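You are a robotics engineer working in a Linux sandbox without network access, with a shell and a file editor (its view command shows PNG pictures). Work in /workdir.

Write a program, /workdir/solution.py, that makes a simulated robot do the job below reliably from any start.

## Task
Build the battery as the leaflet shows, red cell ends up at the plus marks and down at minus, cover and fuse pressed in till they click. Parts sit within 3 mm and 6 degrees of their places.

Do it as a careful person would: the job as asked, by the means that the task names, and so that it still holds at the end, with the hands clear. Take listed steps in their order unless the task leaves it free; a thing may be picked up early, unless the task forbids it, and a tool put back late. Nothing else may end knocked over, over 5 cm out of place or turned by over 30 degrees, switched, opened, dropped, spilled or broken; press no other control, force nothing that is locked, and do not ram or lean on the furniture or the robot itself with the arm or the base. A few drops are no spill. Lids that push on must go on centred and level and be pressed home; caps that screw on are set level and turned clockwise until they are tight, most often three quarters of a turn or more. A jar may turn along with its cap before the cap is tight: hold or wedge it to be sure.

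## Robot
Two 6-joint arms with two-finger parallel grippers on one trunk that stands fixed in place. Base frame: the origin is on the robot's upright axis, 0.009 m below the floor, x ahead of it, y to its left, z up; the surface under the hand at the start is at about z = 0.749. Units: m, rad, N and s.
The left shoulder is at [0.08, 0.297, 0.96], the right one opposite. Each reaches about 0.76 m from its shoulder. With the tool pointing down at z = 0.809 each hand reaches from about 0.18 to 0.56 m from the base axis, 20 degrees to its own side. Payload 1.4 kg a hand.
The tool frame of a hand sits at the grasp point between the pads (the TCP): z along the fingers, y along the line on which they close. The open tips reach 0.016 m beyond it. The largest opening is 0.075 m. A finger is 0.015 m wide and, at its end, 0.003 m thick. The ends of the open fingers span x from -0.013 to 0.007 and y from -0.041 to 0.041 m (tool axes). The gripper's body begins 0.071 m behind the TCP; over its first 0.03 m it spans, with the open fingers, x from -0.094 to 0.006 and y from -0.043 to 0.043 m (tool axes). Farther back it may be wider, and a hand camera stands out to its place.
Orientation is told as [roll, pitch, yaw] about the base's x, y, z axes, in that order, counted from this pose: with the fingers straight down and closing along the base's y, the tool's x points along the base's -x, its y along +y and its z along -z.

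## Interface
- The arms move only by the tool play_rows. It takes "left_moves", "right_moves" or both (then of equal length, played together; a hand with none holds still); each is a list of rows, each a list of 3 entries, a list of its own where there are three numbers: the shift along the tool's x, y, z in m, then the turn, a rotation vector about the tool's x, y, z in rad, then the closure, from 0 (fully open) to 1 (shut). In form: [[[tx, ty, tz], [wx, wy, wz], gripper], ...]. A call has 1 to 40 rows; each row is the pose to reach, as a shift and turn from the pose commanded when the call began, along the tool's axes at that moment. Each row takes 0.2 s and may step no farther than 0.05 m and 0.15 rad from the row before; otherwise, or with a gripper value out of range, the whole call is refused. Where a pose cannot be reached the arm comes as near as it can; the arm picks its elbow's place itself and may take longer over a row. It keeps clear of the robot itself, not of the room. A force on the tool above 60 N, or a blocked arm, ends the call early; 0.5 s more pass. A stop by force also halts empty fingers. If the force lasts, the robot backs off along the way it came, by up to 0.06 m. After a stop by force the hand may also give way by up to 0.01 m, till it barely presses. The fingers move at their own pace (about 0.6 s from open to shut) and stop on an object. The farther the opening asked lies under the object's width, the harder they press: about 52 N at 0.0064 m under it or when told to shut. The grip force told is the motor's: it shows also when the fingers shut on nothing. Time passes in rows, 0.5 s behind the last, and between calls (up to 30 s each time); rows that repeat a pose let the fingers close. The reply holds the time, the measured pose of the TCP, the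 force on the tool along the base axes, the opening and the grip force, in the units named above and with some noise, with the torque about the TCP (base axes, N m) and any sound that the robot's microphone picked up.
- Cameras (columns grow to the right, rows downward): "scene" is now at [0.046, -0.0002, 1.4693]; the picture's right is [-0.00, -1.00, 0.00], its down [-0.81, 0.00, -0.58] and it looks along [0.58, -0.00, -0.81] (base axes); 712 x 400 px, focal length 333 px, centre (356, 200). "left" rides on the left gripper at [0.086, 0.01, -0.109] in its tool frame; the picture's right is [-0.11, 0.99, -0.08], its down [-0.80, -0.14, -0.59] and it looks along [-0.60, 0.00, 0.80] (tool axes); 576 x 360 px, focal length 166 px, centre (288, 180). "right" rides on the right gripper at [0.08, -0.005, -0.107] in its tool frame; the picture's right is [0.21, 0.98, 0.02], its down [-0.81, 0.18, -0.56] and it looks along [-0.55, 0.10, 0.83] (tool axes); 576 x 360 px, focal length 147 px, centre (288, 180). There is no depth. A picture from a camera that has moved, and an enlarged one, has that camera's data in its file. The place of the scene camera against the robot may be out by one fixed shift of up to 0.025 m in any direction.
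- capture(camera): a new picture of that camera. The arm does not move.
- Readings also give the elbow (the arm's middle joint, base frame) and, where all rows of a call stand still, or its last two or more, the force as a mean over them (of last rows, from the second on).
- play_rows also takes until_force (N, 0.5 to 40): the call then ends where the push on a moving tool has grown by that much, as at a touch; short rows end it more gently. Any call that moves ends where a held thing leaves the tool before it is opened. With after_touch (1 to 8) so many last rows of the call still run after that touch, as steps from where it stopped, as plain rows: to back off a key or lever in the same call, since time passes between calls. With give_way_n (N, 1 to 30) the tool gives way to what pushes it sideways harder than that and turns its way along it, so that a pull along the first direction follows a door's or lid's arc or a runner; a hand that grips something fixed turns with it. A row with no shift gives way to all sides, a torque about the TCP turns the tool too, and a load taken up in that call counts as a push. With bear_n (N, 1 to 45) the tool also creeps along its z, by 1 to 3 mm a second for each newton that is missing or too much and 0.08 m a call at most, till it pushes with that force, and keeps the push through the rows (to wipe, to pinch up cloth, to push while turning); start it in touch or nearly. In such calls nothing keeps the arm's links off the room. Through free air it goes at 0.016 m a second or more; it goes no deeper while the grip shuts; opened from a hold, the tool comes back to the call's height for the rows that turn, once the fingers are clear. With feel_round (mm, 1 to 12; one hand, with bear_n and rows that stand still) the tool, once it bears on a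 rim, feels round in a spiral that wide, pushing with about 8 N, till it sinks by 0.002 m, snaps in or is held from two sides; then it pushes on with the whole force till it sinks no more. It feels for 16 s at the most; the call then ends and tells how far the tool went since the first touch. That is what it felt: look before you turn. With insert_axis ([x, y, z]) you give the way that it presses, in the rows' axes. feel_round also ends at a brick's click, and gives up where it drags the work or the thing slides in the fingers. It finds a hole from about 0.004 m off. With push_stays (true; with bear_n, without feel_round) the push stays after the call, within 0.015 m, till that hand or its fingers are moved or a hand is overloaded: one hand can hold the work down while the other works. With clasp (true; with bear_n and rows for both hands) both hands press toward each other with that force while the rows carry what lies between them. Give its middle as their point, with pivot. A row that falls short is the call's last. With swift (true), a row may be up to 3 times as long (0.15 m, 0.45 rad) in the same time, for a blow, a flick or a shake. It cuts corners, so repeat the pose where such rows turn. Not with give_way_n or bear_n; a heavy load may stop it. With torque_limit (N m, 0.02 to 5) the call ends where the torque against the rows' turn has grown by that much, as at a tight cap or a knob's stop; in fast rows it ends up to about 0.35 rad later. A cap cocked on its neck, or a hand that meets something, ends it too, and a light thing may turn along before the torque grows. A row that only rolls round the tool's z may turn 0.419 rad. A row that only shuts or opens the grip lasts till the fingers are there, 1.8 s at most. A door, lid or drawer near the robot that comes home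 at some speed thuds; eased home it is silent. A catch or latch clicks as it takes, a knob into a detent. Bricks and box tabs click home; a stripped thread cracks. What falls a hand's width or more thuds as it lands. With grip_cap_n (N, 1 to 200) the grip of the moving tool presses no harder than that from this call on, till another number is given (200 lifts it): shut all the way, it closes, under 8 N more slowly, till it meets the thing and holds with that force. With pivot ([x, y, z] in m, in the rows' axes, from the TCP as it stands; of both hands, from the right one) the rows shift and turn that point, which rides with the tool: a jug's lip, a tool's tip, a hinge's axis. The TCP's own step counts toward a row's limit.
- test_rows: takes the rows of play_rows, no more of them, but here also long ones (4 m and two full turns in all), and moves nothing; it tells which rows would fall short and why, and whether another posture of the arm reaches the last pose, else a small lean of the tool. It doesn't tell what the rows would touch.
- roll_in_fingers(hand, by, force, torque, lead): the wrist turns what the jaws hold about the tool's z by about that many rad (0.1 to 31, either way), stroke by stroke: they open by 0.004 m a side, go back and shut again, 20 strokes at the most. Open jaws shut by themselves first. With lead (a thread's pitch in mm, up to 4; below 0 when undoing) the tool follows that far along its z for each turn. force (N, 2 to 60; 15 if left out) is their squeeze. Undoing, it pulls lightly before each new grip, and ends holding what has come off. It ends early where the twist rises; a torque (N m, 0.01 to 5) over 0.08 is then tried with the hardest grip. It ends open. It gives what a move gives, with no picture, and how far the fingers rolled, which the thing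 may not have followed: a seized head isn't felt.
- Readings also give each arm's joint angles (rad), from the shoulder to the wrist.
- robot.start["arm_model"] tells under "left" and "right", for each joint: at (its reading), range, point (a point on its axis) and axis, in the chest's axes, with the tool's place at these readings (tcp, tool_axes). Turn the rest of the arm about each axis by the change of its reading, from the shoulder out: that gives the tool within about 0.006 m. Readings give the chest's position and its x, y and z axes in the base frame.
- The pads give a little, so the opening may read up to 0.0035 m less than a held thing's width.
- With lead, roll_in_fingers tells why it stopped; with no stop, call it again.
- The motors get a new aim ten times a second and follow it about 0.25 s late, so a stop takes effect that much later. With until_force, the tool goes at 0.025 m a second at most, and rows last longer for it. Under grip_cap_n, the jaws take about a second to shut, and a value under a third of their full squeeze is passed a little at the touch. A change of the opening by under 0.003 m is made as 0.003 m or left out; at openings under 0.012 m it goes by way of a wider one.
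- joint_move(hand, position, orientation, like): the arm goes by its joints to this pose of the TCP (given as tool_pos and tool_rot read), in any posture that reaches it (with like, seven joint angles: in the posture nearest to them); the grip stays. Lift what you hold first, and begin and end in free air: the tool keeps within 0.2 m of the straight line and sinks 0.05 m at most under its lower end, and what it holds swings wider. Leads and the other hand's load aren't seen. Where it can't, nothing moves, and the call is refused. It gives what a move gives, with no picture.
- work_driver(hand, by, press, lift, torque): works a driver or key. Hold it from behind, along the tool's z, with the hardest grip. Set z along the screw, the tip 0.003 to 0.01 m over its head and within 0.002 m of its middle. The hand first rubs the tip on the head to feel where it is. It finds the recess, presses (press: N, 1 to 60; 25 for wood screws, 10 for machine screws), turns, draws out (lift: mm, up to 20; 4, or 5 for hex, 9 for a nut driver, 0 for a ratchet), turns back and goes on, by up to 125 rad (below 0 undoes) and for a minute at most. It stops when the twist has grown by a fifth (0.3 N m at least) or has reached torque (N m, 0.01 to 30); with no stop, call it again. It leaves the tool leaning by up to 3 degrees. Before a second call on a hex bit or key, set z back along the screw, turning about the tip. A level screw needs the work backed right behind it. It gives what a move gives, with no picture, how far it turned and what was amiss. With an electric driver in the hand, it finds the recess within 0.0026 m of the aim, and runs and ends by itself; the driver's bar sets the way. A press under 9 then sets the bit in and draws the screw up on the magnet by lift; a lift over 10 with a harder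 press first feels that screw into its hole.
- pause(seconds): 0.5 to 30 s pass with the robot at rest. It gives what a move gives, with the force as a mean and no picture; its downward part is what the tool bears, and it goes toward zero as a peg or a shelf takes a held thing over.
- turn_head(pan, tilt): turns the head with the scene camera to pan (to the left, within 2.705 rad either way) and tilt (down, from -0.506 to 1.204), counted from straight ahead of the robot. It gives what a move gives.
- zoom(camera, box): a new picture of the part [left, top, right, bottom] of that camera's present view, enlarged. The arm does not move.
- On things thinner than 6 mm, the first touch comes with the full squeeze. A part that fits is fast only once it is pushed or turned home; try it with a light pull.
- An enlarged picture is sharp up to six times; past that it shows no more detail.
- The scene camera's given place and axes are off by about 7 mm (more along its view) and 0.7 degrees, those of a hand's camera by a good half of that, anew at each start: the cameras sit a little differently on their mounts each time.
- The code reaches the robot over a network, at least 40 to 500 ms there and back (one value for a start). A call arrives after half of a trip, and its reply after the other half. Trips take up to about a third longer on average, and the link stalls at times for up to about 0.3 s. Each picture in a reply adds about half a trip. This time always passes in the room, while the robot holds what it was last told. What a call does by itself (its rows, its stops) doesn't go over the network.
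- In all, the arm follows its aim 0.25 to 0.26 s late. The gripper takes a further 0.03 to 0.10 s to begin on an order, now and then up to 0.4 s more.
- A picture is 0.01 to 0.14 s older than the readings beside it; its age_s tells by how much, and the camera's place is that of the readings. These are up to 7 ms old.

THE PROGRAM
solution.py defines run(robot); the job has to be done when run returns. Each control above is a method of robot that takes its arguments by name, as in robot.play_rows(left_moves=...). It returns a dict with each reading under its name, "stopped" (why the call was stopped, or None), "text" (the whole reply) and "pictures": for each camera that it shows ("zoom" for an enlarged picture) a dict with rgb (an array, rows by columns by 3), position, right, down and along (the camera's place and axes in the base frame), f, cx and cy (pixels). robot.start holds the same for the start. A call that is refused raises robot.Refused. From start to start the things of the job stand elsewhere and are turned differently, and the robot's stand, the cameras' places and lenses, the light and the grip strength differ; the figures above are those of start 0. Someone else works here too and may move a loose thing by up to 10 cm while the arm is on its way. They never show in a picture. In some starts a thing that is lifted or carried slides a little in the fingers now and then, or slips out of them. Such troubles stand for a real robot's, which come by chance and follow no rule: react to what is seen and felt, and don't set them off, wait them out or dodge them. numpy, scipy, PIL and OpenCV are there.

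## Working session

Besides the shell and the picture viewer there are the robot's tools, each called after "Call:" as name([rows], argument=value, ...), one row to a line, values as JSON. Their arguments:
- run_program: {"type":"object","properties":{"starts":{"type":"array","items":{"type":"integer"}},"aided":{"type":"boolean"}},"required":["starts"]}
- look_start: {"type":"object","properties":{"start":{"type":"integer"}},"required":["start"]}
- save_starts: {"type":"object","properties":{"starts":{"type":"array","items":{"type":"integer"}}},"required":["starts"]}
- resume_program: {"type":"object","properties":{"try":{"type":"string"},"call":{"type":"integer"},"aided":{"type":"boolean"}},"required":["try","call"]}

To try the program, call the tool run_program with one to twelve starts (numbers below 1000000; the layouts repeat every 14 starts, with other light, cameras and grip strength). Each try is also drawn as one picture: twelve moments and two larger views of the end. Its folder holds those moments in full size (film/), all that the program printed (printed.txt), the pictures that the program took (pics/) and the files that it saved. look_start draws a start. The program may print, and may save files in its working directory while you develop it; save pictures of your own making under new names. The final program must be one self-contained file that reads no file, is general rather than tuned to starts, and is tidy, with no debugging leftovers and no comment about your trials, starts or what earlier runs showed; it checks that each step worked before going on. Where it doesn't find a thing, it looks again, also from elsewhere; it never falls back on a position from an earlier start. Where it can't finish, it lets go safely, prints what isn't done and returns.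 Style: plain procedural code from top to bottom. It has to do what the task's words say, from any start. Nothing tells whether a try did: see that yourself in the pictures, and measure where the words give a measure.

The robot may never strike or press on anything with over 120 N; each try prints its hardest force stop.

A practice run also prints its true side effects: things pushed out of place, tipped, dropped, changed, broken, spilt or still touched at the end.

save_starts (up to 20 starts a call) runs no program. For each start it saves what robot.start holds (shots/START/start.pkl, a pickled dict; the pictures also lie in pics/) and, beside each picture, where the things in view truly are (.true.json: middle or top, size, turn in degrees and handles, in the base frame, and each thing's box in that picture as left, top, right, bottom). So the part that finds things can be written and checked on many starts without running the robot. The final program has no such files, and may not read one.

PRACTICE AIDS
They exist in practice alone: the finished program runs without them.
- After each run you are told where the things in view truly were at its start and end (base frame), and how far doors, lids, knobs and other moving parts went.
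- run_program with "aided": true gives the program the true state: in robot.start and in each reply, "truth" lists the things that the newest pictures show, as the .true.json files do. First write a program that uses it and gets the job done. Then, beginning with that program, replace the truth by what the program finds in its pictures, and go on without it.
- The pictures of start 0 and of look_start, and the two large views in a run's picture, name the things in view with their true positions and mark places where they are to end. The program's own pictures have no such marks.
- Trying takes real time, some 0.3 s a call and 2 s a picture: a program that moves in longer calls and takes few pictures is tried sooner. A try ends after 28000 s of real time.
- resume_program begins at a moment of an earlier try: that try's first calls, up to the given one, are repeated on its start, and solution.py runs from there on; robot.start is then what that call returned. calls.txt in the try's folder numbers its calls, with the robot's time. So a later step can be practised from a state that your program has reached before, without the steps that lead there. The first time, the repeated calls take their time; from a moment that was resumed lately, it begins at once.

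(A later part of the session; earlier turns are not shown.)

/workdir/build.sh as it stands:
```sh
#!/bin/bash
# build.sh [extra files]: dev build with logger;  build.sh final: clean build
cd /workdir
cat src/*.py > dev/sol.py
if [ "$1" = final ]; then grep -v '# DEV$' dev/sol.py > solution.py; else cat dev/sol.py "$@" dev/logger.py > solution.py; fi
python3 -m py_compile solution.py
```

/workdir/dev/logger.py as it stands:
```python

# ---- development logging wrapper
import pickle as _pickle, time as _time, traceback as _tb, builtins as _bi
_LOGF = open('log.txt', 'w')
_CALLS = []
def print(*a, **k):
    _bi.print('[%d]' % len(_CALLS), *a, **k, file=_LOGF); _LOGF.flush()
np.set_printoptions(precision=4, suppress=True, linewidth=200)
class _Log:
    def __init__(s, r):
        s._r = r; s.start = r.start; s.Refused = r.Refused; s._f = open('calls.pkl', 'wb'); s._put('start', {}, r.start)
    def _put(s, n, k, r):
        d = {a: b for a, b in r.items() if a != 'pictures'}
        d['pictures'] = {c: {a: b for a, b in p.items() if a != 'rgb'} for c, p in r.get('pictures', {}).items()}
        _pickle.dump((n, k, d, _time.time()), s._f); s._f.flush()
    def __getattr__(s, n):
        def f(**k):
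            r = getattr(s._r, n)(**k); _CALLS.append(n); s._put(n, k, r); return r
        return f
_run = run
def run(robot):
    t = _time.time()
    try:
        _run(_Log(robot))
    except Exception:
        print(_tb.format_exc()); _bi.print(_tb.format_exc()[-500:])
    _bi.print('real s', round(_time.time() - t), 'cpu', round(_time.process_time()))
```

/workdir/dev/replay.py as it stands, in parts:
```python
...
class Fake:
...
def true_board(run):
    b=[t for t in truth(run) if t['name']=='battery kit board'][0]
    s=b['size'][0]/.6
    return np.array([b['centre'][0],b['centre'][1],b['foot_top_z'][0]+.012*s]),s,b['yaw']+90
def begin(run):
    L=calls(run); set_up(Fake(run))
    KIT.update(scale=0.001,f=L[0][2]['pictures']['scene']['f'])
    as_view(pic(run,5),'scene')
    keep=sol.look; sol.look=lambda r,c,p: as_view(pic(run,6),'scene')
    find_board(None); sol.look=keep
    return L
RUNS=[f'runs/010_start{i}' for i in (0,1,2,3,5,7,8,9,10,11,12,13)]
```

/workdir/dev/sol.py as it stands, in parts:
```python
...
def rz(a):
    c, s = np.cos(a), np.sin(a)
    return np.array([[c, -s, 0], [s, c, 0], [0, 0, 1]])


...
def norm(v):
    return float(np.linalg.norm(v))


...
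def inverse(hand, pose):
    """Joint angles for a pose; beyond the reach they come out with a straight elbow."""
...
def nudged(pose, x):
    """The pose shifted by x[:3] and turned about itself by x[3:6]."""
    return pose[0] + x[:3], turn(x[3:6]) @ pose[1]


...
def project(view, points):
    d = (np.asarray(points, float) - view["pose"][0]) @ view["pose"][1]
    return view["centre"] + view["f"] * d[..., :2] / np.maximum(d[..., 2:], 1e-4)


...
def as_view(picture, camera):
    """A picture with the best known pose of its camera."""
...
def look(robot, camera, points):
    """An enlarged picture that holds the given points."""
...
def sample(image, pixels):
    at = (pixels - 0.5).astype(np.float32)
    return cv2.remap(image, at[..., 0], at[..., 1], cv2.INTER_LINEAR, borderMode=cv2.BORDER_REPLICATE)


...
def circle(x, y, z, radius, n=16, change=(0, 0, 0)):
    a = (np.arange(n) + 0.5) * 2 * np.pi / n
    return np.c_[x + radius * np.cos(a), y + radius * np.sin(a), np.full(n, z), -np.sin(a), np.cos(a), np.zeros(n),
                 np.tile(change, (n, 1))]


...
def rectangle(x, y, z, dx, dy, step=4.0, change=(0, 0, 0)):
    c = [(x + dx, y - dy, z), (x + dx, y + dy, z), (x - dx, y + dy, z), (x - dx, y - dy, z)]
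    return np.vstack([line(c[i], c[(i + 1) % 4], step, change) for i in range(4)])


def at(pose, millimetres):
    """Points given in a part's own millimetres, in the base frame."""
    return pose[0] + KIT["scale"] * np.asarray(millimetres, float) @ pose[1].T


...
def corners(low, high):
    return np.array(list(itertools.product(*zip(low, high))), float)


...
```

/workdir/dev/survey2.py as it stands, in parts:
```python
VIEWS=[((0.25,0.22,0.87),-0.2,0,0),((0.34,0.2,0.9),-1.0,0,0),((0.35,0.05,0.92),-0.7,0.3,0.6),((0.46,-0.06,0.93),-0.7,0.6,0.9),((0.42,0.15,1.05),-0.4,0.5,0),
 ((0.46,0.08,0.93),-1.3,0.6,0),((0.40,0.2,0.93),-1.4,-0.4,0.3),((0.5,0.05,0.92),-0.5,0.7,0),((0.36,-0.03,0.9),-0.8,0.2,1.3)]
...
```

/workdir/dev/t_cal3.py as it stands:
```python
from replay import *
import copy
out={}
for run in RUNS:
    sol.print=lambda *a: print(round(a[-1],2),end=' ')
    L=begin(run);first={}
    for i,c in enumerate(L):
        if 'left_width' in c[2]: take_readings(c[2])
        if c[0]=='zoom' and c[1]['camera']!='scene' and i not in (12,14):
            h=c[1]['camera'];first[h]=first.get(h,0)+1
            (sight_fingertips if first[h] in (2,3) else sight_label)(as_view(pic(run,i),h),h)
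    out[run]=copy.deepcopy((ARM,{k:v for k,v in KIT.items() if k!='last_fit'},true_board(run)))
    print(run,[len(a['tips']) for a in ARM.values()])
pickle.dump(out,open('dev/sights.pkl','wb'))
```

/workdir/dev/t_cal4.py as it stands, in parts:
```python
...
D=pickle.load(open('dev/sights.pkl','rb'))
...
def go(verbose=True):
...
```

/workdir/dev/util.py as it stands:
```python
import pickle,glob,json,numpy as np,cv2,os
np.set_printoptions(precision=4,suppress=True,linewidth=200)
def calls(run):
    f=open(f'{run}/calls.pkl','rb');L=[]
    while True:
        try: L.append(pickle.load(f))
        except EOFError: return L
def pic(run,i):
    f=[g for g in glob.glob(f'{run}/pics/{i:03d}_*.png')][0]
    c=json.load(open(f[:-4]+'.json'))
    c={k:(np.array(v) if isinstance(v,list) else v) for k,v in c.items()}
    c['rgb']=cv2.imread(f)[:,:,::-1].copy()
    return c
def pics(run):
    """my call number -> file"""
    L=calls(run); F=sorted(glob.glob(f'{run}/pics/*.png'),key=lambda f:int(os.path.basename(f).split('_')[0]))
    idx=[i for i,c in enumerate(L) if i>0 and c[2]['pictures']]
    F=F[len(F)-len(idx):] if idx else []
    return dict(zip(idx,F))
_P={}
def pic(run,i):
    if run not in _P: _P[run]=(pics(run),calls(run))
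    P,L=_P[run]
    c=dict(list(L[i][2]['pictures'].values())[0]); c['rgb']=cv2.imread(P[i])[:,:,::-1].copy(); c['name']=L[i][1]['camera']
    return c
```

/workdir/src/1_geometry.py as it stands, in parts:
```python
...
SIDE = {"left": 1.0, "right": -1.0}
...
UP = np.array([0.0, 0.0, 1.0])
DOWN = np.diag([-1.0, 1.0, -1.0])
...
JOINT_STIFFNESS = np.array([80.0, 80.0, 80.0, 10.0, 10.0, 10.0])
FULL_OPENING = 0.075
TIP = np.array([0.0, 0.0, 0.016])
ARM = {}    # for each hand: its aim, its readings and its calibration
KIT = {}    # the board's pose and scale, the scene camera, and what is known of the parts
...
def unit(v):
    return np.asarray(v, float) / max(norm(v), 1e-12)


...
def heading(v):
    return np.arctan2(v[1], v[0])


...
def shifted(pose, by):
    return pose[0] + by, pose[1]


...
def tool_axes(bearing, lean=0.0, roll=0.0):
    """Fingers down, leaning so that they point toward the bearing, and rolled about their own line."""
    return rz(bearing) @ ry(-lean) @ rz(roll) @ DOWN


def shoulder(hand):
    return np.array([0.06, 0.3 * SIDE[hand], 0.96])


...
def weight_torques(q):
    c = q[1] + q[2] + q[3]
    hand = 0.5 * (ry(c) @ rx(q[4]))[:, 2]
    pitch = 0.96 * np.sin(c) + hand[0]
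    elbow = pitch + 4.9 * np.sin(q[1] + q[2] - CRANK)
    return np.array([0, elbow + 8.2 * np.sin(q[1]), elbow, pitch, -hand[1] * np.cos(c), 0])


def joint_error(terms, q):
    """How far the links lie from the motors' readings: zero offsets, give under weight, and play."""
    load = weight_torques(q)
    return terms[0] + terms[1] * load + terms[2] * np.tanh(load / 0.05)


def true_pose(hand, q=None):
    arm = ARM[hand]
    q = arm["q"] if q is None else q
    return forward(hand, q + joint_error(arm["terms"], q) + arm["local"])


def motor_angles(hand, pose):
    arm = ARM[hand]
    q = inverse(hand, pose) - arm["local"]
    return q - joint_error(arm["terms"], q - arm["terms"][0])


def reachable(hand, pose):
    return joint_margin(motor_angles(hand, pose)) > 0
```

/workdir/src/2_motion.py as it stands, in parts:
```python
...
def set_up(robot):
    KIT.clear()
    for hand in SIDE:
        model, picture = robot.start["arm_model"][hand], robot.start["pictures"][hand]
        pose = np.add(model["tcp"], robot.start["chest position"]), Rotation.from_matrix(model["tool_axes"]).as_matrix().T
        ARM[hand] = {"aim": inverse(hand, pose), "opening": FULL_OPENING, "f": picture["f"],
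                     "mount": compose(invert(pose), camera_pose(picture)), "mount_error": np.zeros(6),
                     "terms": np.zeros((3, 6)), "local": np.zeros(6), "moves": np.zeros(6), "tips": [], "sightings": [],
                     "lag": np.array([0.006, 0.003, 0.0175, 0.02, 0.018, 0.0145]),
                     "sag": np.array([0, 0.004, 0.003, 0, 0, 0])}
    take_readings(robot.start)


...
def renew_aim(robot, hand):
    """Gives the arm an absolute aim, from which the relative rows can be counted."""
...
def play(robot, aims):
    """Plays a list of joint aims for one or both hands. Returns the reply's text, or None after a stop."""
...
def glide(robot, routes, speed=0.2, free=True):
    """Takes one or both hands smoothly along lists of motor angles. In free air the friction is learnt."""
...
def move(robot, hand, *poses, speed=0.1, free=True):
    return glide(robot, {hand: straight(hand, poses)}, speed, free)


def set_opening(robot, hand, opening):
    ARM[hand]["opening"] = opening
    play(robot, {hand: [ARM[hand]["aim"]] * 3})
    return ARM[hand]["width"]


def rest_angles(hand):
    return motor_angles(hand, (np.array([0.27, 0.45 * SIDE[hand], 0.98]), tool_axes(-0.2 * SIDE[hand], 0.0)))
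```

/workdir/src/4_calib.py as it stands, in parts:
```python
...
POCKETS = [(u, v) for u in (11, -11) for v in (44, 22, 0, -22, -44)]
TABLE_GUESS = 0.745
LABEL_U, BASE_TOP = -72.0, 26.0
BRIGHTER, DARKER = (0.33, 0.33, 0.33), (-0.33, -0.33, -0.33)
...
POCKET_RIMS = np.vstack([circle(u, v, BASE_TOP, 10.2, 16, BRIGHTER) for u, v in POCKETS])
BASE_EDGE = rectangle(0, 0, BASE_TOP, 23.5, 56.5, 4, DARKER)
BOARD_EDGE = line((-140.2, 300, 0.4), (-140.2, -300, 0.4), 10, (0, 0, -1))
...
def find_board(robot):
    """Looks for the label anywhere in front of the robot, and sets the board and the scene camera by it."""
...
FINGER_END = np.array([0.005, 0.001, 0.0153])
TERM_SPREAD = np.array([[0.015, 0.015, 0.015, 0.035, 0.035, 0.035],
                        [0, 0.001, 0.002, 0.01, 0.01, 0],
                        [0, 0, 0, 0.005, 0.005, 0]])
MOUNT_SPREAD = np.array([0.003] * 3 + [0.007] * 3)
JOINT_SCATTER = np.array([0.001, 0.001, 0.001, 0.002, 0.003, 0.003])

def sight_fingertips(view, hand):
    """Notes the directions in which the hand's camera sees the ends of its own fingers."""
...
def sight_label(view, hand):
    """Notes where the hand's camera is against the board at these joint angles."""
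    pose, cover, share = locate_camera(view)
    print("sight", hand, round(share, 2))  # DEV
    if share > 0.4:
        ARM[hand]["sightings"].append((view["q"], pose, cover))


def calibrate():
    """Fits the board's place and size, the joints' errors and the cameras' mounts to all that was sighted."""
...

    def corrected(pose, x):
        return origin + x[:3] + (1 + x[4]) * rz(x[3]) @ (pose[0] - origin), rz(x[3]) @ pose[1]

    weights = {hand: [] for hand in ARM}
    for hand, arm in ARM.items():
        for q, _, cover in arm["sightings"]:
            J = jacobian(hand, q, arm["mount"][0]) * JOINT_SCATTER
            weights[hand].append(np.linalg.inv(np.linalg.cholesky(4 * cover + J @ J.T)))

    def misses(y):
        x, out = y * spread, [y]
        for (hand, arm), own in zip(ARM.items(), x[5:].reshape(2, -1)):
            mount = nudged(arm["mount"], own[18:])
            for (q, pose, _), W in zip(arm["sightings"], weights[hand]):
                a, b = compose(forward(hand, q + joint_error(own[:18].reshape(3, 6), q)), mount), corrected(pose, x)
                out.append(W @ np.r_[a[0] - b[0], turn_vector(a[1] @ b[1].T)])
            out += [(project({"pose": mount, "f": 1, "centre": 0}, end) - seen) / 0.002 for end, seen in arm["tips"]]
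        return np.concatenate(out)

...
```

```bash
cd /workdir && python3 - <<'EOF'
s=open('src/4_calib.py').read()
s=s.replace('''LABEL = np.vstack([circle(LABEL_U + u, v, 0.7, 9.18, 16, (0, 1, 0)) for u, v in POCKETS]
                  + [rectangle(LABEL_U, 0, 0.7, 25, 58, 5, (-1, 0, 0))])''','''LABEL = np.vstack([circle(LABEL_U + u, v + 0.3, 0.7, 9.18, 16, (0, 1, 0)) for u, v in POCKETS]
                  + [rectangle(LABEL_U, 0.3, 0.7, 25.1, 58.1, 5, (-1, 0, 0))])''').replace('-72.0, 26.0','-72.2, 26.0').replace('BASE_TOP, 10.2, 16','BASE_TOP, 10.1, 16').replace('23.5, 56.5, 4','23.6, 56.7, 4')
a=s.index('TERM_SPREAD =');b=s.index('MOUNT_SPREAD')
s=s[:a]+'''TERM_SPREAD = np.array([[0.025, 0.008, 0.008, 0.035, 0.02, 0.05], [0, 0.0005, 0.0015, 0.004, 0.015, 0]])
'''+s[b:]
s=s.replace('own[:18].reshape(3, 6)','USUAL_TERMS + own[:12].reshape(2, 6)').replace('own[18:]','own[12:]')
s=s.replace('''            mount = nudged(arm["mount"], own[12:])
''','''            terms, mount = USUAL_TERMS + own[:12].reshape(2, 6), nudged(arm["mount"], own[12:])
''').replace('joint_error(USUAL_TERMS + own[:12].reshape(2, 6), q)','joint_error(terms, q)').replace('4 * cover','2 * cover')
s+='''def sight_board(robot, views):
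    """Shows the label to each hand's camera from several sides, and calibrates."""
    label = at(KIT["board"], (LABEL_U, 0, 0))
    for hand, side in SIDE.items():
        out = unit((label - shoulder(hand)) * [1, 1, 0])
        for back, height, swing, lean, roll in views:
            poses = [(label - d * out + height * UP, tool_axes(heading(out) + side * swing, lean, side * roll))
                     for d in np.arange(back, 0.4, 0.02)]
            glide(robot, {hand: [motor_angles(hand, next((p for p in poses if reachable(hand, p)), poses[-1]))]})
            sight_label(look(robot, hand, at(KIT["board"], corners((-130, -100, 0), (60, 100, 0)))), hand)
        glide(robot, {hand: [rest_angles(hand)]})
    calibrate()
    return all(len(arm["sightings"]) >= 3 for arm in ARM.values())


def sight_fingers(robot):
    """Shows each hand's camera its fingers over the bare table."""
    glide(robot, {hand: [motor_angles(hand, (np.array([0.24, 0.27 * side, 0.88]), DOWN))] for hand, side in SIDE.items()})
    for hand, opening in itertools.product(SIDE, (0.02, FULL_OPENING)):
        set_opening(robot, hand, opening)
        p, R = true_pose(hand)
        sight_fingertips(look(robot, hand, p + corners((0, -0.06, -0.01), (0, 0.06, 0.02)) @ R.T), hand)
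    glide(robot, {hand: [rest_angles(hand)] for hand in SIDE})


'''
s=s.replace('JOINT_SCATTER =','''LABEL_VIEWS = [(0.06, 0.28, 0.2, 0.5, 0.0), (0.1, 0.16, 0.0, 0.2, 0.6), (0.0, 0.17, 0.0, 0.55, 1.2),
               (0.04, 0.17, -0.8, 0.55, 0.0), (0.02, 0.17, 0.0, 0.75, 0.0), (0.1, 0.2, 0.0, 0.2, -1.0)]
JOINT_SCATTER =''')
open('src/4_calib.py','w').write(s)
s=open('src/1_geometry.py').read()
s=s.replace('''zero offsets, give under weight, and play."""
    load = weight_torques(q)
    return terms[0] + terms[1] * load + terms[2] * np.tanh(load / 0.05)''','''zero offsets, and give under weight."""
    return terms[0] + terms[1] * weight_torques(q)''').replace('FULL_OPENING = ','USUAL_TERMS = np.array([[0, -0.006, 0.002, 0, 0, 0], [0, 0.0003, 0.0015, 0.011, 0.02, 0]])\nFULL_OPENING = ')
open('src/1_geometry.py','w').write(s)
s=open('src/2_motion.py').read()
s=s.replace('"terms": np.zeros((3, 6))','"terms": USUAL_TERMS')
open('src/2_motion.py','w').write(s)
EOF
cat > dev/survey3.py <<'EOF'

def things(r):
    t=r['truth']
    return t if isinstance(t,list) else t.get('things',sum([v['things'] if isinstance(v,dict) else v for v in t.values()],[]))
def run(robot):
    set_up(robot)
    KIT.update(scale=0.001,f=robot.start['pictures']['scene']['f'])
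    for h in SIDE: renew_aim(robot,h)
    glide(robot,{h:[rest_angles(h)] for h in SIDE})
    robot.turn_head(pan=-0.1,tilt=0.98)
    r=robot.capture(camera='scene');T={t['name']:t for t in things(r)}
    as_view(r['pictures']['scene'],'scene')
    find_board(robot)
    sight_fingers(robot)
    sight_board(robot,LABEL_VIEWS)
    V=[]
    for name,h,r in (('battery cover','left',.05),('cell spacer','right',.045),('contact board','right',.045),('blade fuse','right',.01)):
        c=np.array(T[name]['centre']);b=T['battery base'] if 'battery base' in T else None
        out=unit((c-shoulder(h))*[1,1,0])
        for back,ht,swing,lean,roll in ((0.0,.055,0,.8,0),(0.0,.06,.7,.6,0),(0.0,.06,0,.55,1.3)):
            P=[(c-d*out+(ht+(.05 if h=='left' else 0))*UP,tool_axes(heading(out)-SIDE[h]*swing,lean,roll)) for d in np.arange(back,.4,.01)]
            P=next(p for p in P if reachable(h,p))
            move(robot,h,shifted(true_pose(h),.03*UP),shifted(P,.03*UP),P,speed=.15)
            v=look(robot,h,c+corners([-r,-r,0],[r,r,0]));v['image']=v['image'].astype(np.uint8);V.append((name,v))
        move(robot,h,shifted(true_pose(h),.08*UP));glide(robot,{h:[rest_angles(h)]})
        v=look(robot,'scene',c+corners([-r,-r,0],[r,r,0]));v['image']=v['image'].astype(np.uint8);V.append((name,v))
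    import pickle;KIT.pop('last_fit');pickle.dump((V,ARM,KIT,T),open('views.pkl','wb'))
EOF
./build.sh dev/survey3.py
```

```text
(no output)
```

Call:
run_program(starts=[9,10], aided=true)

```text
start 9: the program ran to its end; ended at 159 s after 78 calls; force stops 0; side effects: none; picture: runs/011_start9/film.png
truly, at the start (base frame, m): battery cell middle [0.428, -0.014, 0.791], turned 145.0 degrees; battery cell middle [0.429, 0.058, 0.791], turned -161.0 degrees; battery cell middle [0.445, 0.157, 0.791], turned -125.0 degrees; battery cell middle [0.432, 0.189, 0.791], turned 80.0 degrees; battery cell middle [0.485, 0.048, 0.791], turned 112.0 degrees; battery cell middle [0.468, 0.096, 0.791], turned -22.0 degrees; battery cell middle [0.486, 0.171, 0.791], turned -93.0 degrees; battery cell middle [0.505, 0.01, 0.791], turned 50.0 degrees; battery cell middle [0.534, 0.068, 0.791], turned 111.0 degrees; battery cell middle [0.547, 0.097, 0.791], turned -2.0 degrees; cell spacer middle [0.497, -0.271, 0.775], turned 83.0 degrees; contact board middle [0.599, -0.293, 0.771], turned 129.0 degrees; battery cover middle [0.643, 0.032, 0.785], turned 101.0 degrees; blade fuse middle [0.398, -0.336, 0.76], turned 143.0 degrees; folded blue t-shirt middle [0.449, -0.554, 0.797], turned -96.0 degrees; folded blue t-shirt middle [0.45, -0.553, 0.776], turned -95.0 degrees
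truly, at the end (base frame, m): battery cell middle [0.428, -0.014, 0.791], turned 145.0 degrees; battery cell middle [0.429, 0.058, 0.791], turned -161.0 degrees; battery cell middle [0.445, 0.157, 0.791], turned -125.0 degrees; battery cell middle [0.432, 0.189, 0.791], turned 80.0 degrees; battery cell middle [0.485, 0.048, 0.791], turned 112.0 degrees; battery cell middle [0.468, 0.096, 0.791], turned -22.0 degrees; battery cell middle [0.486, 0.171, 0.791], turned -93.0 degrees; battery cell middle [0.505, 0.01, 0.791], turned 50.0 degrees; battery cell middle [0.534, 0.068, 0.791], turned 111.0 degrees; battery cell middle [0.547, 0.097, 0.791], turned -2.0 degrees; cell spacer middle [0.497, -0.271, 0.775], turned 83.0 degrees; contact board middle [0.599, -0.293, 0.771], turned 129.0 degrees; battery cover middle [0.643, 0.032, 0.785], turned 101.0 degrees; blade fuse middle [0.398, -0.336, 0.76], turned 143.0 degrees; folded blue t-shirt middle [0.449, -0.554, 0.797], turned -96.0 degrees; folded blue t-shirt middle [0.45, -0.553, 0.776], turned -95.0 degrees
real s 107 cpu 3

start 10: the program ran to its end; ended at 180 s after 78 calls; force stops 0; side effects: none; picture: runs/011_start10/film.png
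truly, at the start (base frame, m): battery cell middle [0.383, 0.028, 0.791], turned 6.0 degrees; battery cell middle [0.401, 0.058, 0.791], turned -117.0 degrees; battery cell middle [0.393, 0.136, 0.791], turned -128.0 degrees; battery cell middle [0.414, 0.25, 0.778], turned -144.0 degrees; battery cell middle [0.46, 0.001, 0.791], turned -16.0 degrees; battery cell middle [0.447, 0.085, 0.791], turned -168.0 degrees; battery cell middle [0.446, 0.137, 0.791], turned 66.0 degrees; battery cell middle [0.495, 0.009, 0.791], turned -114.0 degrees; battery cell middle [0.494, 0.06, 0.791], turned 118.0 degrees; battery cell middle [0.538, 0.131, 0.791], turned -10.0 degrees; cell spacer middle [0.486, -0.303, 0.773], turned 76.0 degrees; contact board middle [0.596, -0.278, 0.771], turned -89.0 degrees; battery cover middle [0.606, 0.084, 0.797], turned 106.0 degrees; blade fuse middle [0.422, -0.229, 0.76], turned 70.0 degrees; battery base middle [0.52, -0.094, 0.771], turned -89.0 degrees; battery kit board middle [0.52, -0.099, 0.769], turned -89.0 degrees
truly, at the end (base frame, m): battery cell middle [0.383, 0.028, 0.791], turned 6.0 degrees; battery cell middle [0.401, 0.058, 0.791], turned -117.0 degrees; battery cell middle [0.393, 0.136, 0.791], turned -128.0 degrees; battery cell middle [0.414, 0.25, 0.778], turned -144.0 degrees; battery cell middle [0.46, 0.001, 0.791], turned -16.0 degrees; battery cell middle [0.447, 0.085, 0.791], turned -168.0 degrees; battery cell middle [0.446, 0.137, 0.791], turned 66.0 degrees; battery cell middle [0.495, 0.009, 0.791], turned -114.0 degrees; battery cell middle [0.494, 0.06, 0.791], turned 118.0 degrees; battery cell middle [0.538, 0.131, 0.791], turned -10.0 degrees; cell spacer middle [0.486, -0.303, 0.773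], turned 76.0 degrees; contact board middle [0.596, -0.278, 0.771], turned -89.0 degrees; battery cover middle [0.606, 0.084, 0.797], turned 106.0 degrees; blade fuse middle [0.422, -0.229, 0.76], turned 70.0 degrees; folded blue t-shirt middle [0.493, -0.567, 0.797], turned -89.0 degrees; folded blue t-shirt middle [0.494, -0.567, 0.776], turned -88.0 degrees
real s 115 cpu 3
```

```bash
cd /workdir && for s in 9 10; do grep -E "sight|calib|Trace|Error|stopped" runs/011_start$s/log.txt | awk '{printf "%s ",$0}' | sed 's/\[[0-9]*\] sight//g'; echo; done; cat > dev/x.py <<'EOF'
from replay import *
for s,n in ((9,'a.png'),(10,'b.png')):
    V,A,K,T=pickle.load(open(f'runs/011_start{s}/views.pkl','rb'))
    ims=[cv2.resize((255*(v['image']/255.)**.8).astype(np.uint8)[:,:,::-1],(480,300)) for _,v in V]
    cv2.imwrite(n,np.vstack([np.hstack(ims[i:i+4]) for i in range(0,16,4)]))
EOF
python3 dev/x.py
```

```text
 left 0.9  left 0.84  left 0.9  left 0.98  left 0.31  left 0.99  right 0.86  right 0.86  right 0.86  right 0.85  right 0.81  right 0.86 [42] calibrated [ 0.5418 -0.1058  0.7592] -8.16 1.0081 0.98 
 left 0.9  left 0.86  left 0.88  left 0.99  left 0.91  left 1.0  right 0.92  right 0.93  right 0.85  right 0.89  right 0.55  right 0.86 [42] calibrated [ 0.5005 -0.1168  0.7597] -1.42 1.022 4.13 
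```

View /workdir/a.png

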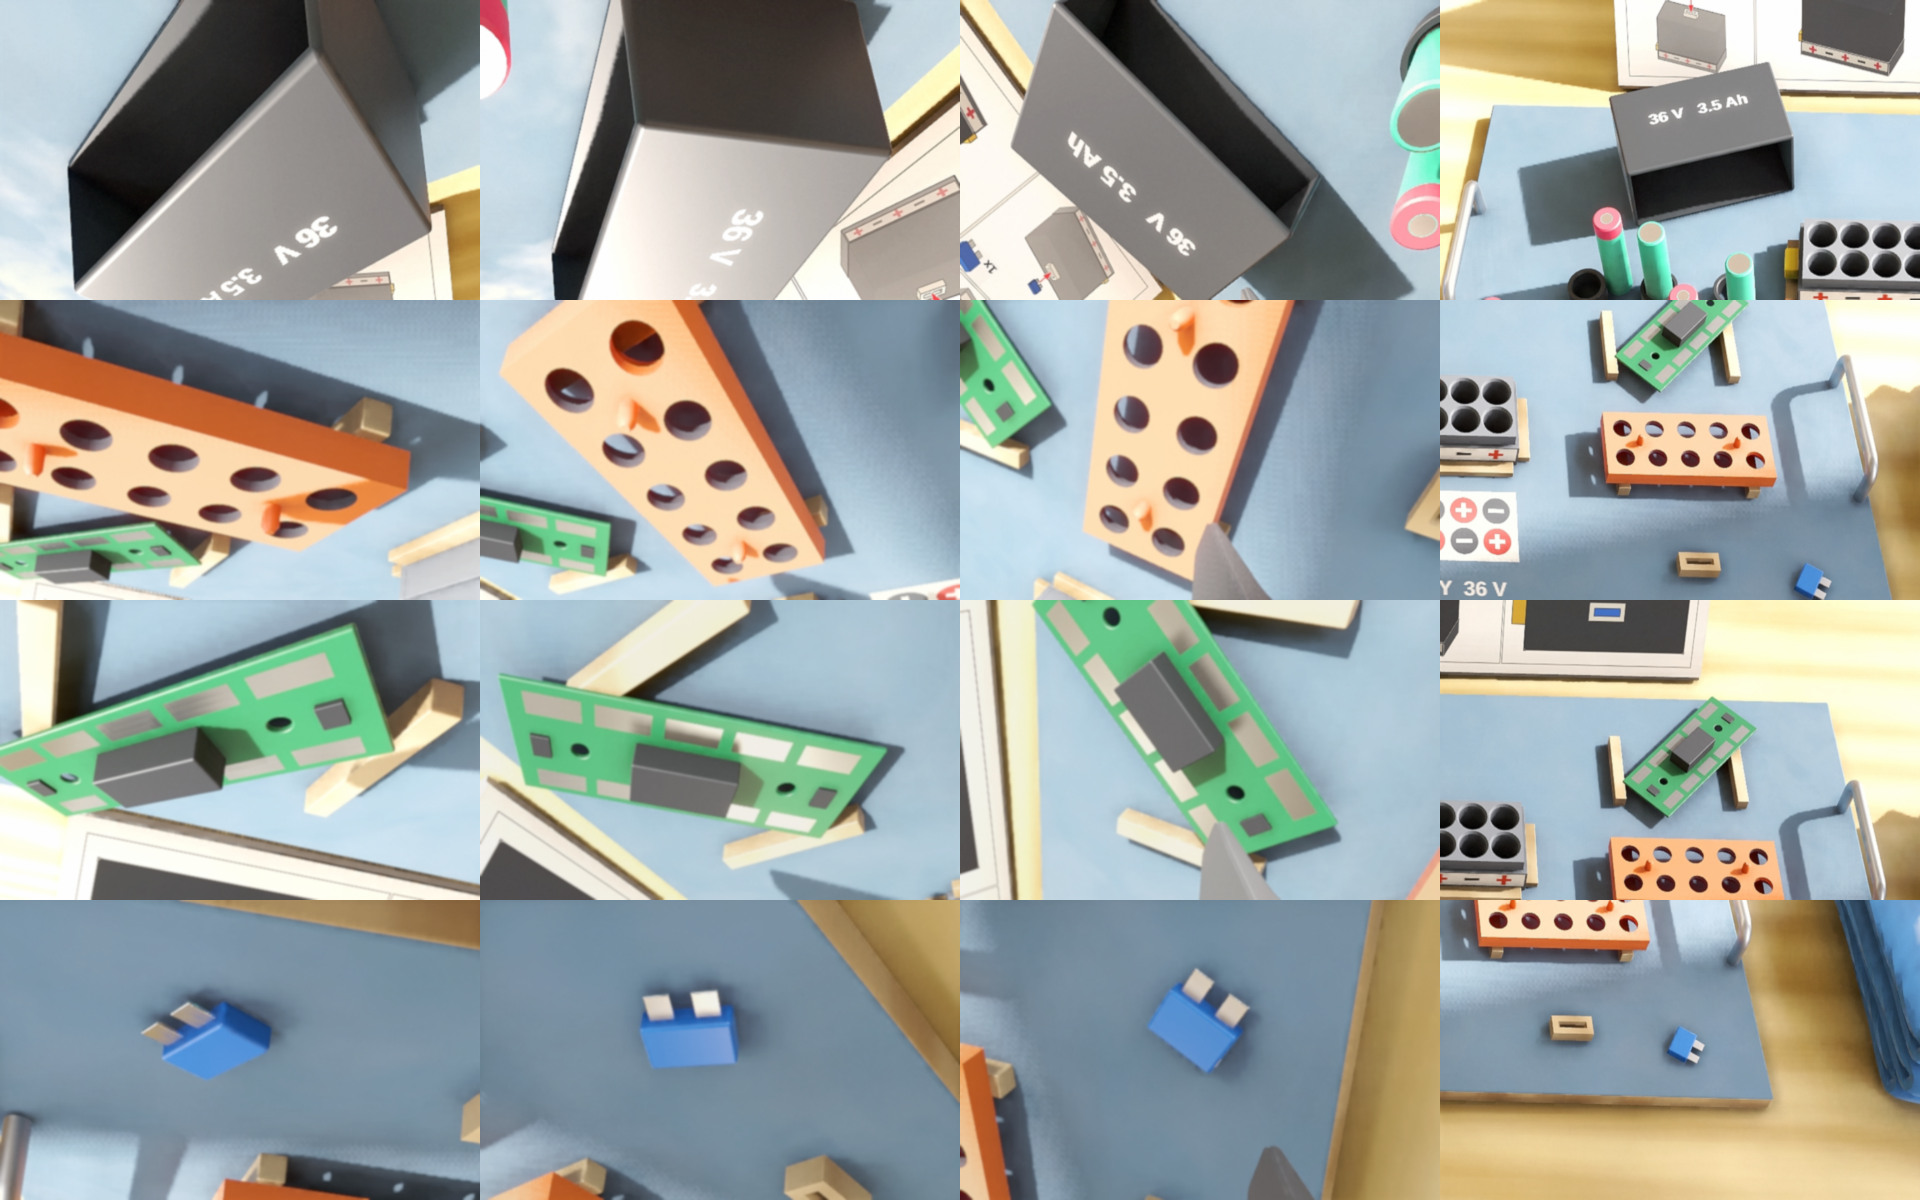

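View /workdir/b.png

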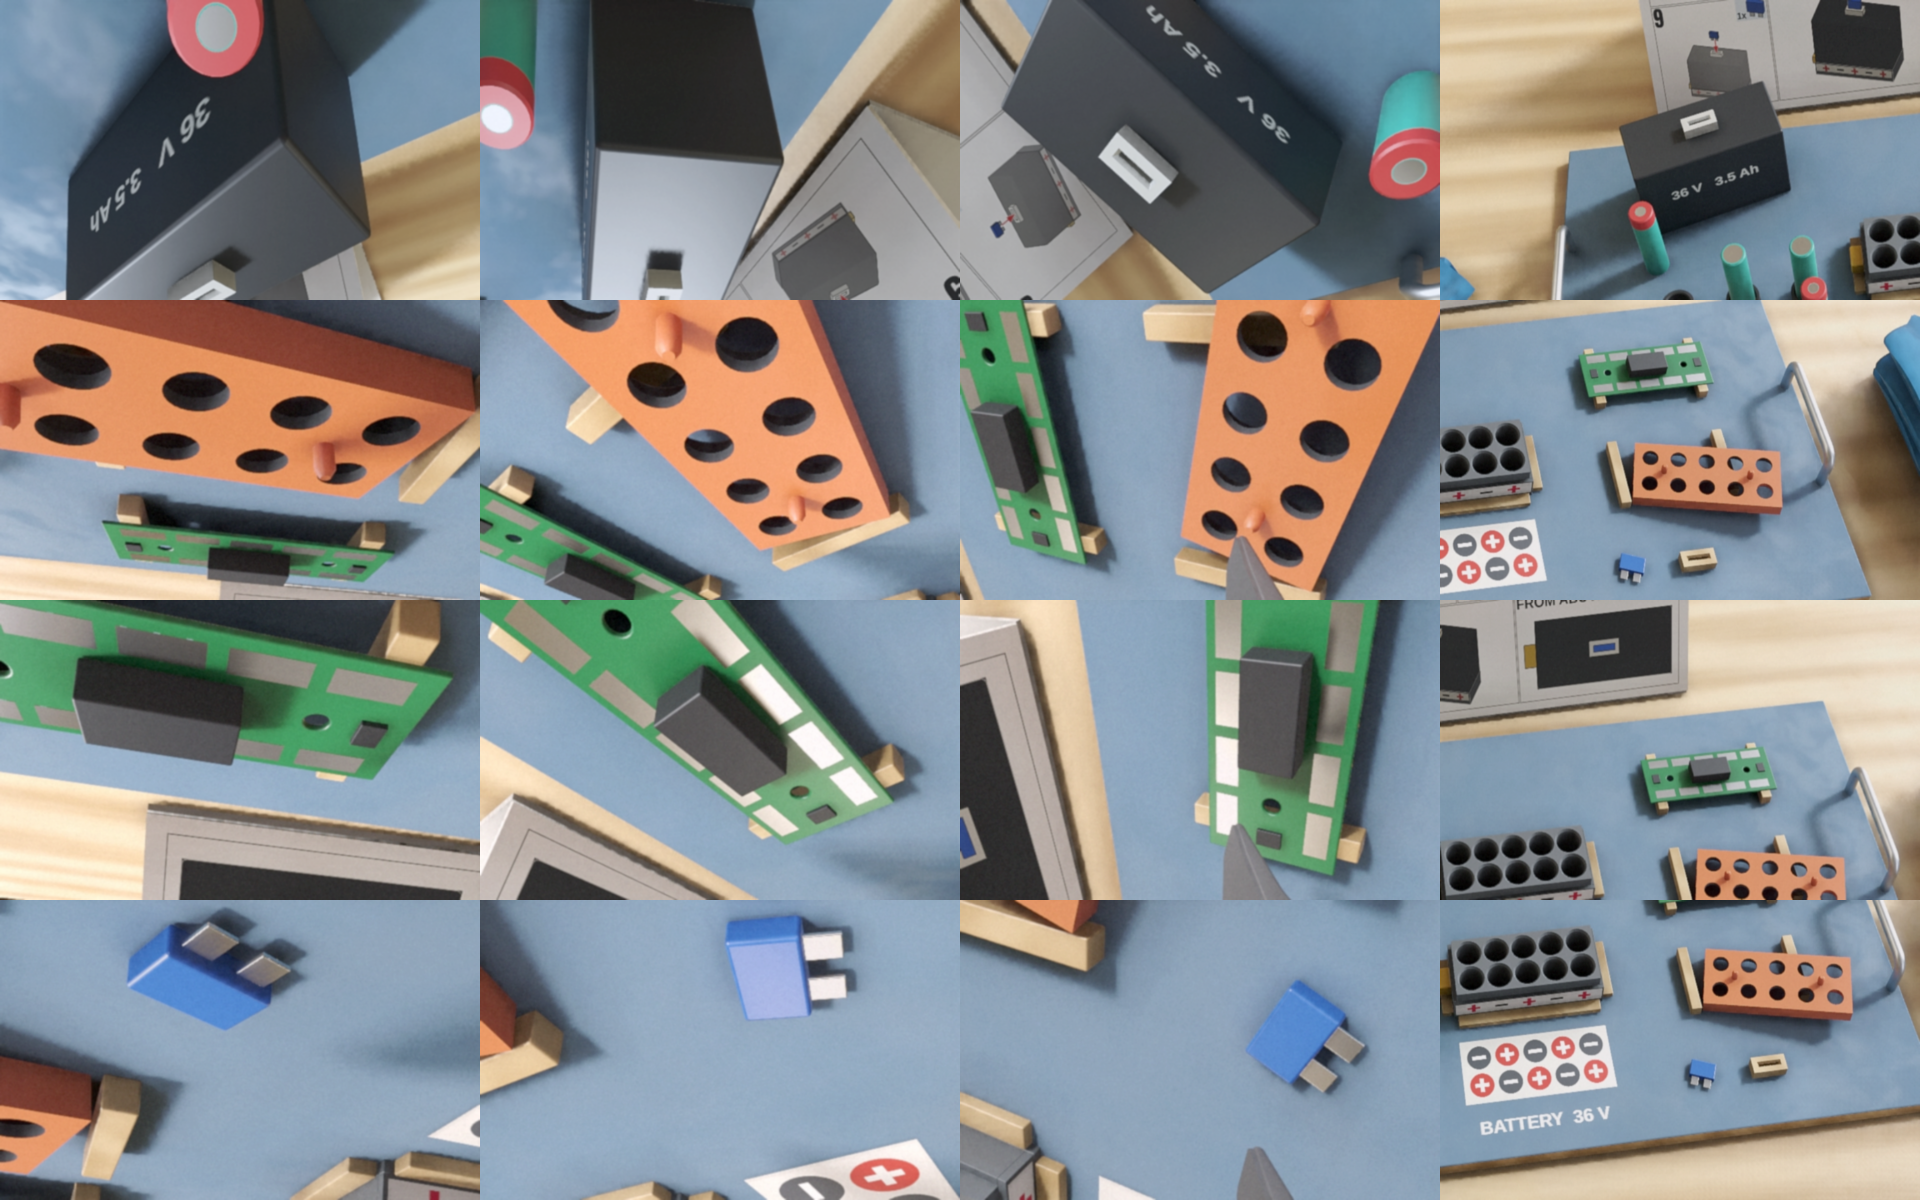

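```bash
cd /workdir
python3 dev/t_cal3.py > /dev/null; cat > dev/x.py <<'EOF'
from t_cal4 import *
exec(open('dev/survey2.py').read())
D0=copy.deepcopy(D)
set_up(Fake(RUNS[0]))
Q=[inverse('left',(np.array(p),tool_axes(b,l,r))) for p,b,l,r in VIEWS]+[rest_angles('left')]
for sub in (range(10),(1,2,3,4,5,9),(1,2,3,4,5),(1,2,3,4,5,7),(1,2,3,4,5,7,9),(1,3,4,5,8,9)):
    for run in D:
        for h in SIDE:
            s=SIDE[h];D[run][0][h]['sightings']=[x for x in D0[run][0][h]['sightings'] if np.argmin([norm(q*[s,1,1,1,s,s]-x[0]) for q in Q]) in sub]
    print(sub);go(False)
EOF
python3 dev/x.py
cat > dev/t_geo2.py <<'EOF'
from replay import *
# ortho pictures in part frames for measuring
ims=[]
V,A,K,T=pickle.load(open('runs/011_start10/views.pkl','rb'));KIT.update(K)
def ortho(v,c,yaw,z,hx,hy,k):
    x,y=np.meshgrid(np.arange(-hx,hx,1/k),np.arange(hy,-hy,-1/k))
    P=(at(K['board'],(*c,z)),K['board'][1]@rz(np.radians(yaw)))
    im=(255*(sample(v['image'].astype(np.float32),project(v,at(P,np.stack([x,y,0*x],-1))))/255)**.8).astype(np.uint8)[:,:,::-1].copy()
    for a in range(-100,101,5):
        for b in range(-100,101,5): cv2.circle(im,(int((a+hx)*k),int((b+hy)*k)),2 if a%10==0 and b%10==0 else 1,(0,0,255) if a==0 or b==0 else (0,255,255),-1)
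    return im
from replay import true_board
p,s,yaw=true_board('runs/011_start10')
def kit(n): return ((np.array(T[n]['centre'])-p)@rz(np.radians(yaw))/s*1000)[:2],T[n]['yaw']-yaw
a=ortho(V[11][1],*kit('contact board'),9.6,60,28,8);b=ortho(V[3][1],*kit('battery cover'),77.5,20,14,16);c=ortho(V[15][1],*kit('blade fuse'),5,14,14,16)
cv2.imwrite('a.png',np.hstack([a,b,c]));print({n:T[n]['size'] for n in T if 'size' in T[n]})
EOF
python3 dev/t_geo2.py
```

```text
range(0, 10)
err mean [-2.49 -0.93 -2.5  -0.04 -0.1 ] std [ 6.19 10.62  1.22  0.16  1.21] res [0.49 0.48 0.76 1.35 3.02 5.73 5.19 4.51 2.84]
(1, 2, 3, 4, 5, 9)
err mean [-2.65 -1.52 -3.24  0.03 -0.19] std [ 5.9  10.02  1.04  0.18  1.09] res [0.45 0.57 0.67 1.14 2.18 4.94 4.25 4.33 2.47]
(1, 2, 3, 4, 5)
err mean [-2.68 -1.35 -3.07  0.03 -0.16] std [6.12 9.81 1.08 0.18 1.06] res [0.46 0.59 0.69 1.07 2.04 5.01 4.48 3.08 2.39]
(1, 2, 3, 4, 5, 7)
err mean [-3.16 -1.29 -2.32 -0.06 -0.17] std [6.23 9.86 1.37 0.22 1.09] res [0.48 0.49 0.77 1.1  2.69 5.05 4.72 3.5  2.83]
(1, 2, 3, 4, 5, 7, 9)
err mean [-3.15 -1.47 -2.51 -0.05 -0.2 ] std [ 6.05 10.08  1.24  0.22  1.11] res [0.47 0.49 0.75 1.28 2.79 5.12 4.73 4.42 2.84]
(1, 3, 4, 5, 8, 9)
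err mean [-1.63 -1.64 -3.8   0.19 -0.2 ] std [ 5.93 10.26  1.22  0.18  1.12] res [0.47 0.66 0.6  1.34 2.39 4.97 4.22 4.7  2.32]
{'battery cell': [0.019, 0.019, 0.067], 'cell spacer': [0.117, 0.049, 0.018], 'contact board': [0.111, 0.043, 0.011], 'battery cover': [0.123, 0.055, 0.08], 'blade fuse': [0.02, 0.005, 0.02], 'folded blue t-shirt': [0.189, 0.229, 0.021]}
```

View /workdir/a.png

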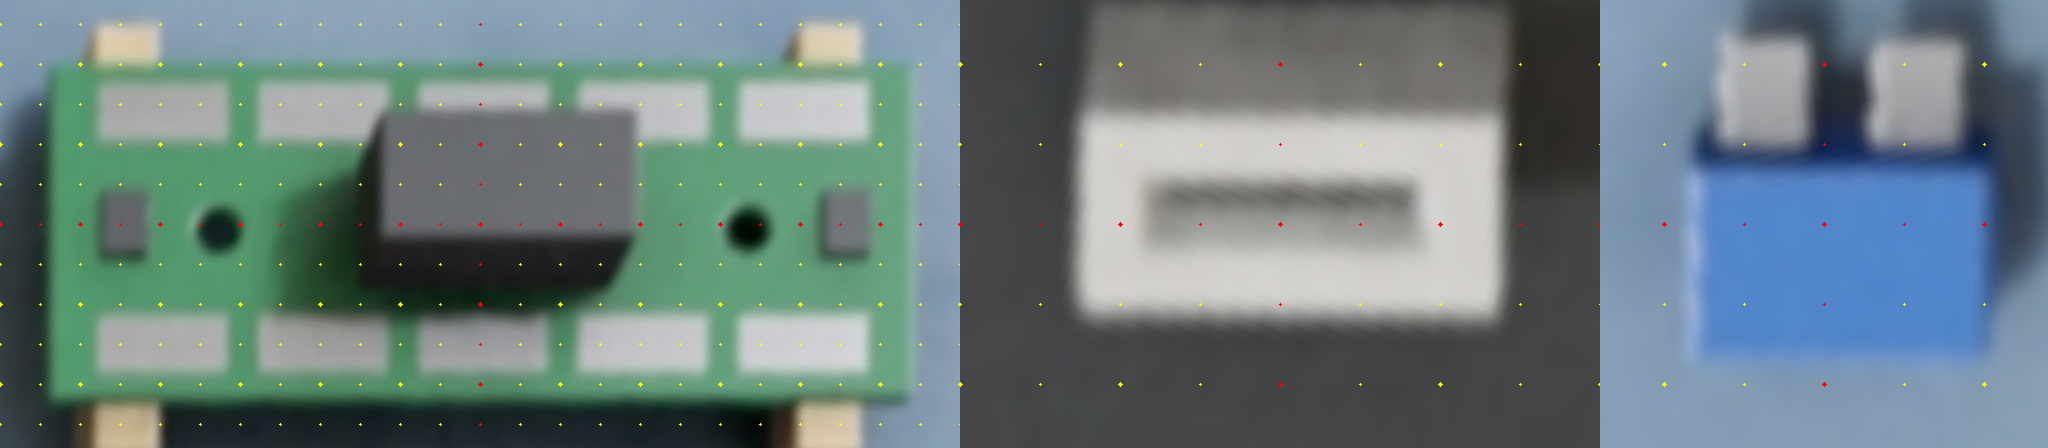

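```bash
cd /workdir
cat > dev/x.py <<'EOF'
from replay import *
import copy
sol.print=lambda *a:0
S={};ims=[]
for run in RUNS+['runs/009_start4']:
    begin(run);V=[as_view(pic(run,i),'scene') for i in (5,6,7,8,9)]
    S[run]=({k:v for k,v in KIT.items() if k!='last_fit'},V)
    u,v=np.meshgrid(np.arange(190,-200,-1.5),np.arange(360,-360,-1.5),indexing='ij')
    ims.append(sample(V[1]['image'],project(V[1],at(KIT['board'],np.stack([u,v,0*u],-1)))).astype(np.uint8)[:,:,::-1])
pickle.dump(S,open('dev/scenes.pkl','wb'))
for r in (RUNS[0],RUNS[3],RUNS[10]): ims.append(cv2.resize(pic(r,5)['rgb'][:,:,::-1],ims[0].shape[1::-1]))
cv2.imwrite('a.png',np.vstack([np.hstack(ims[i:i+4]) for i in range(0,16,4)]))
for s in (9,10):
    V,A,K,T=pickle.load(open(f'runs/011_start{s}/views.pkl','rb'));print(K['cal'].round(0).astype(int),[(a['mount_error']*1000).round(1) for a in A.values()],[len(a['tips']) for a in A.values()])
EOF
python3 dev/x.py
```

```text
[ 3 -1 -3  0 -1  0  1  0 -1  0  2  1 -1 -1  2  0  0  3 -1  0  1 -1  0 -2  1 -1  0  0  0 -1  1  0 -1  1  0  0  0  0 -1  1  2  0  0  0  1 -1 -1  1  1 -2  0  0  0  1  0  0  1  0 -1  0 -1  0  0  0 -1  0
  1  0 -1 -1  2  0 -1  2  1  0 -1  0 -1 -1  1  0] [array([ 1.3, -1.5, -2.1,  7.1, -2.2,  1.2]), array([-0.5, -3.3,  1.1, -0.8, -0.3,  2.5])] [4, 4]
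[ -1   0   1   0   0   0   1   0   0   0   1   1   1   0  -1   0   0   1   0  -1  -1   0   0  -1  -1   0   0  -1   1   1   1   1   0  -1  -1  -3   1   0  -1   0   0   0   0   0   0   0   0   0  -2
   0   2   0   0   0   1  -1   0  -1  -1   0   0  -1   0   1  -1  -1   0   0 -24  -3  27   8   1   5   0   0   2   0  -1   2   1   0  -2   0   0   0   0   0] [array([-2.5, -1.6, -2.4,  0.4,  2.3,  4.4]), array([-1.9,  1.7,  1.2,  6.1, -3.1, -0.6])] [4, 4]
```

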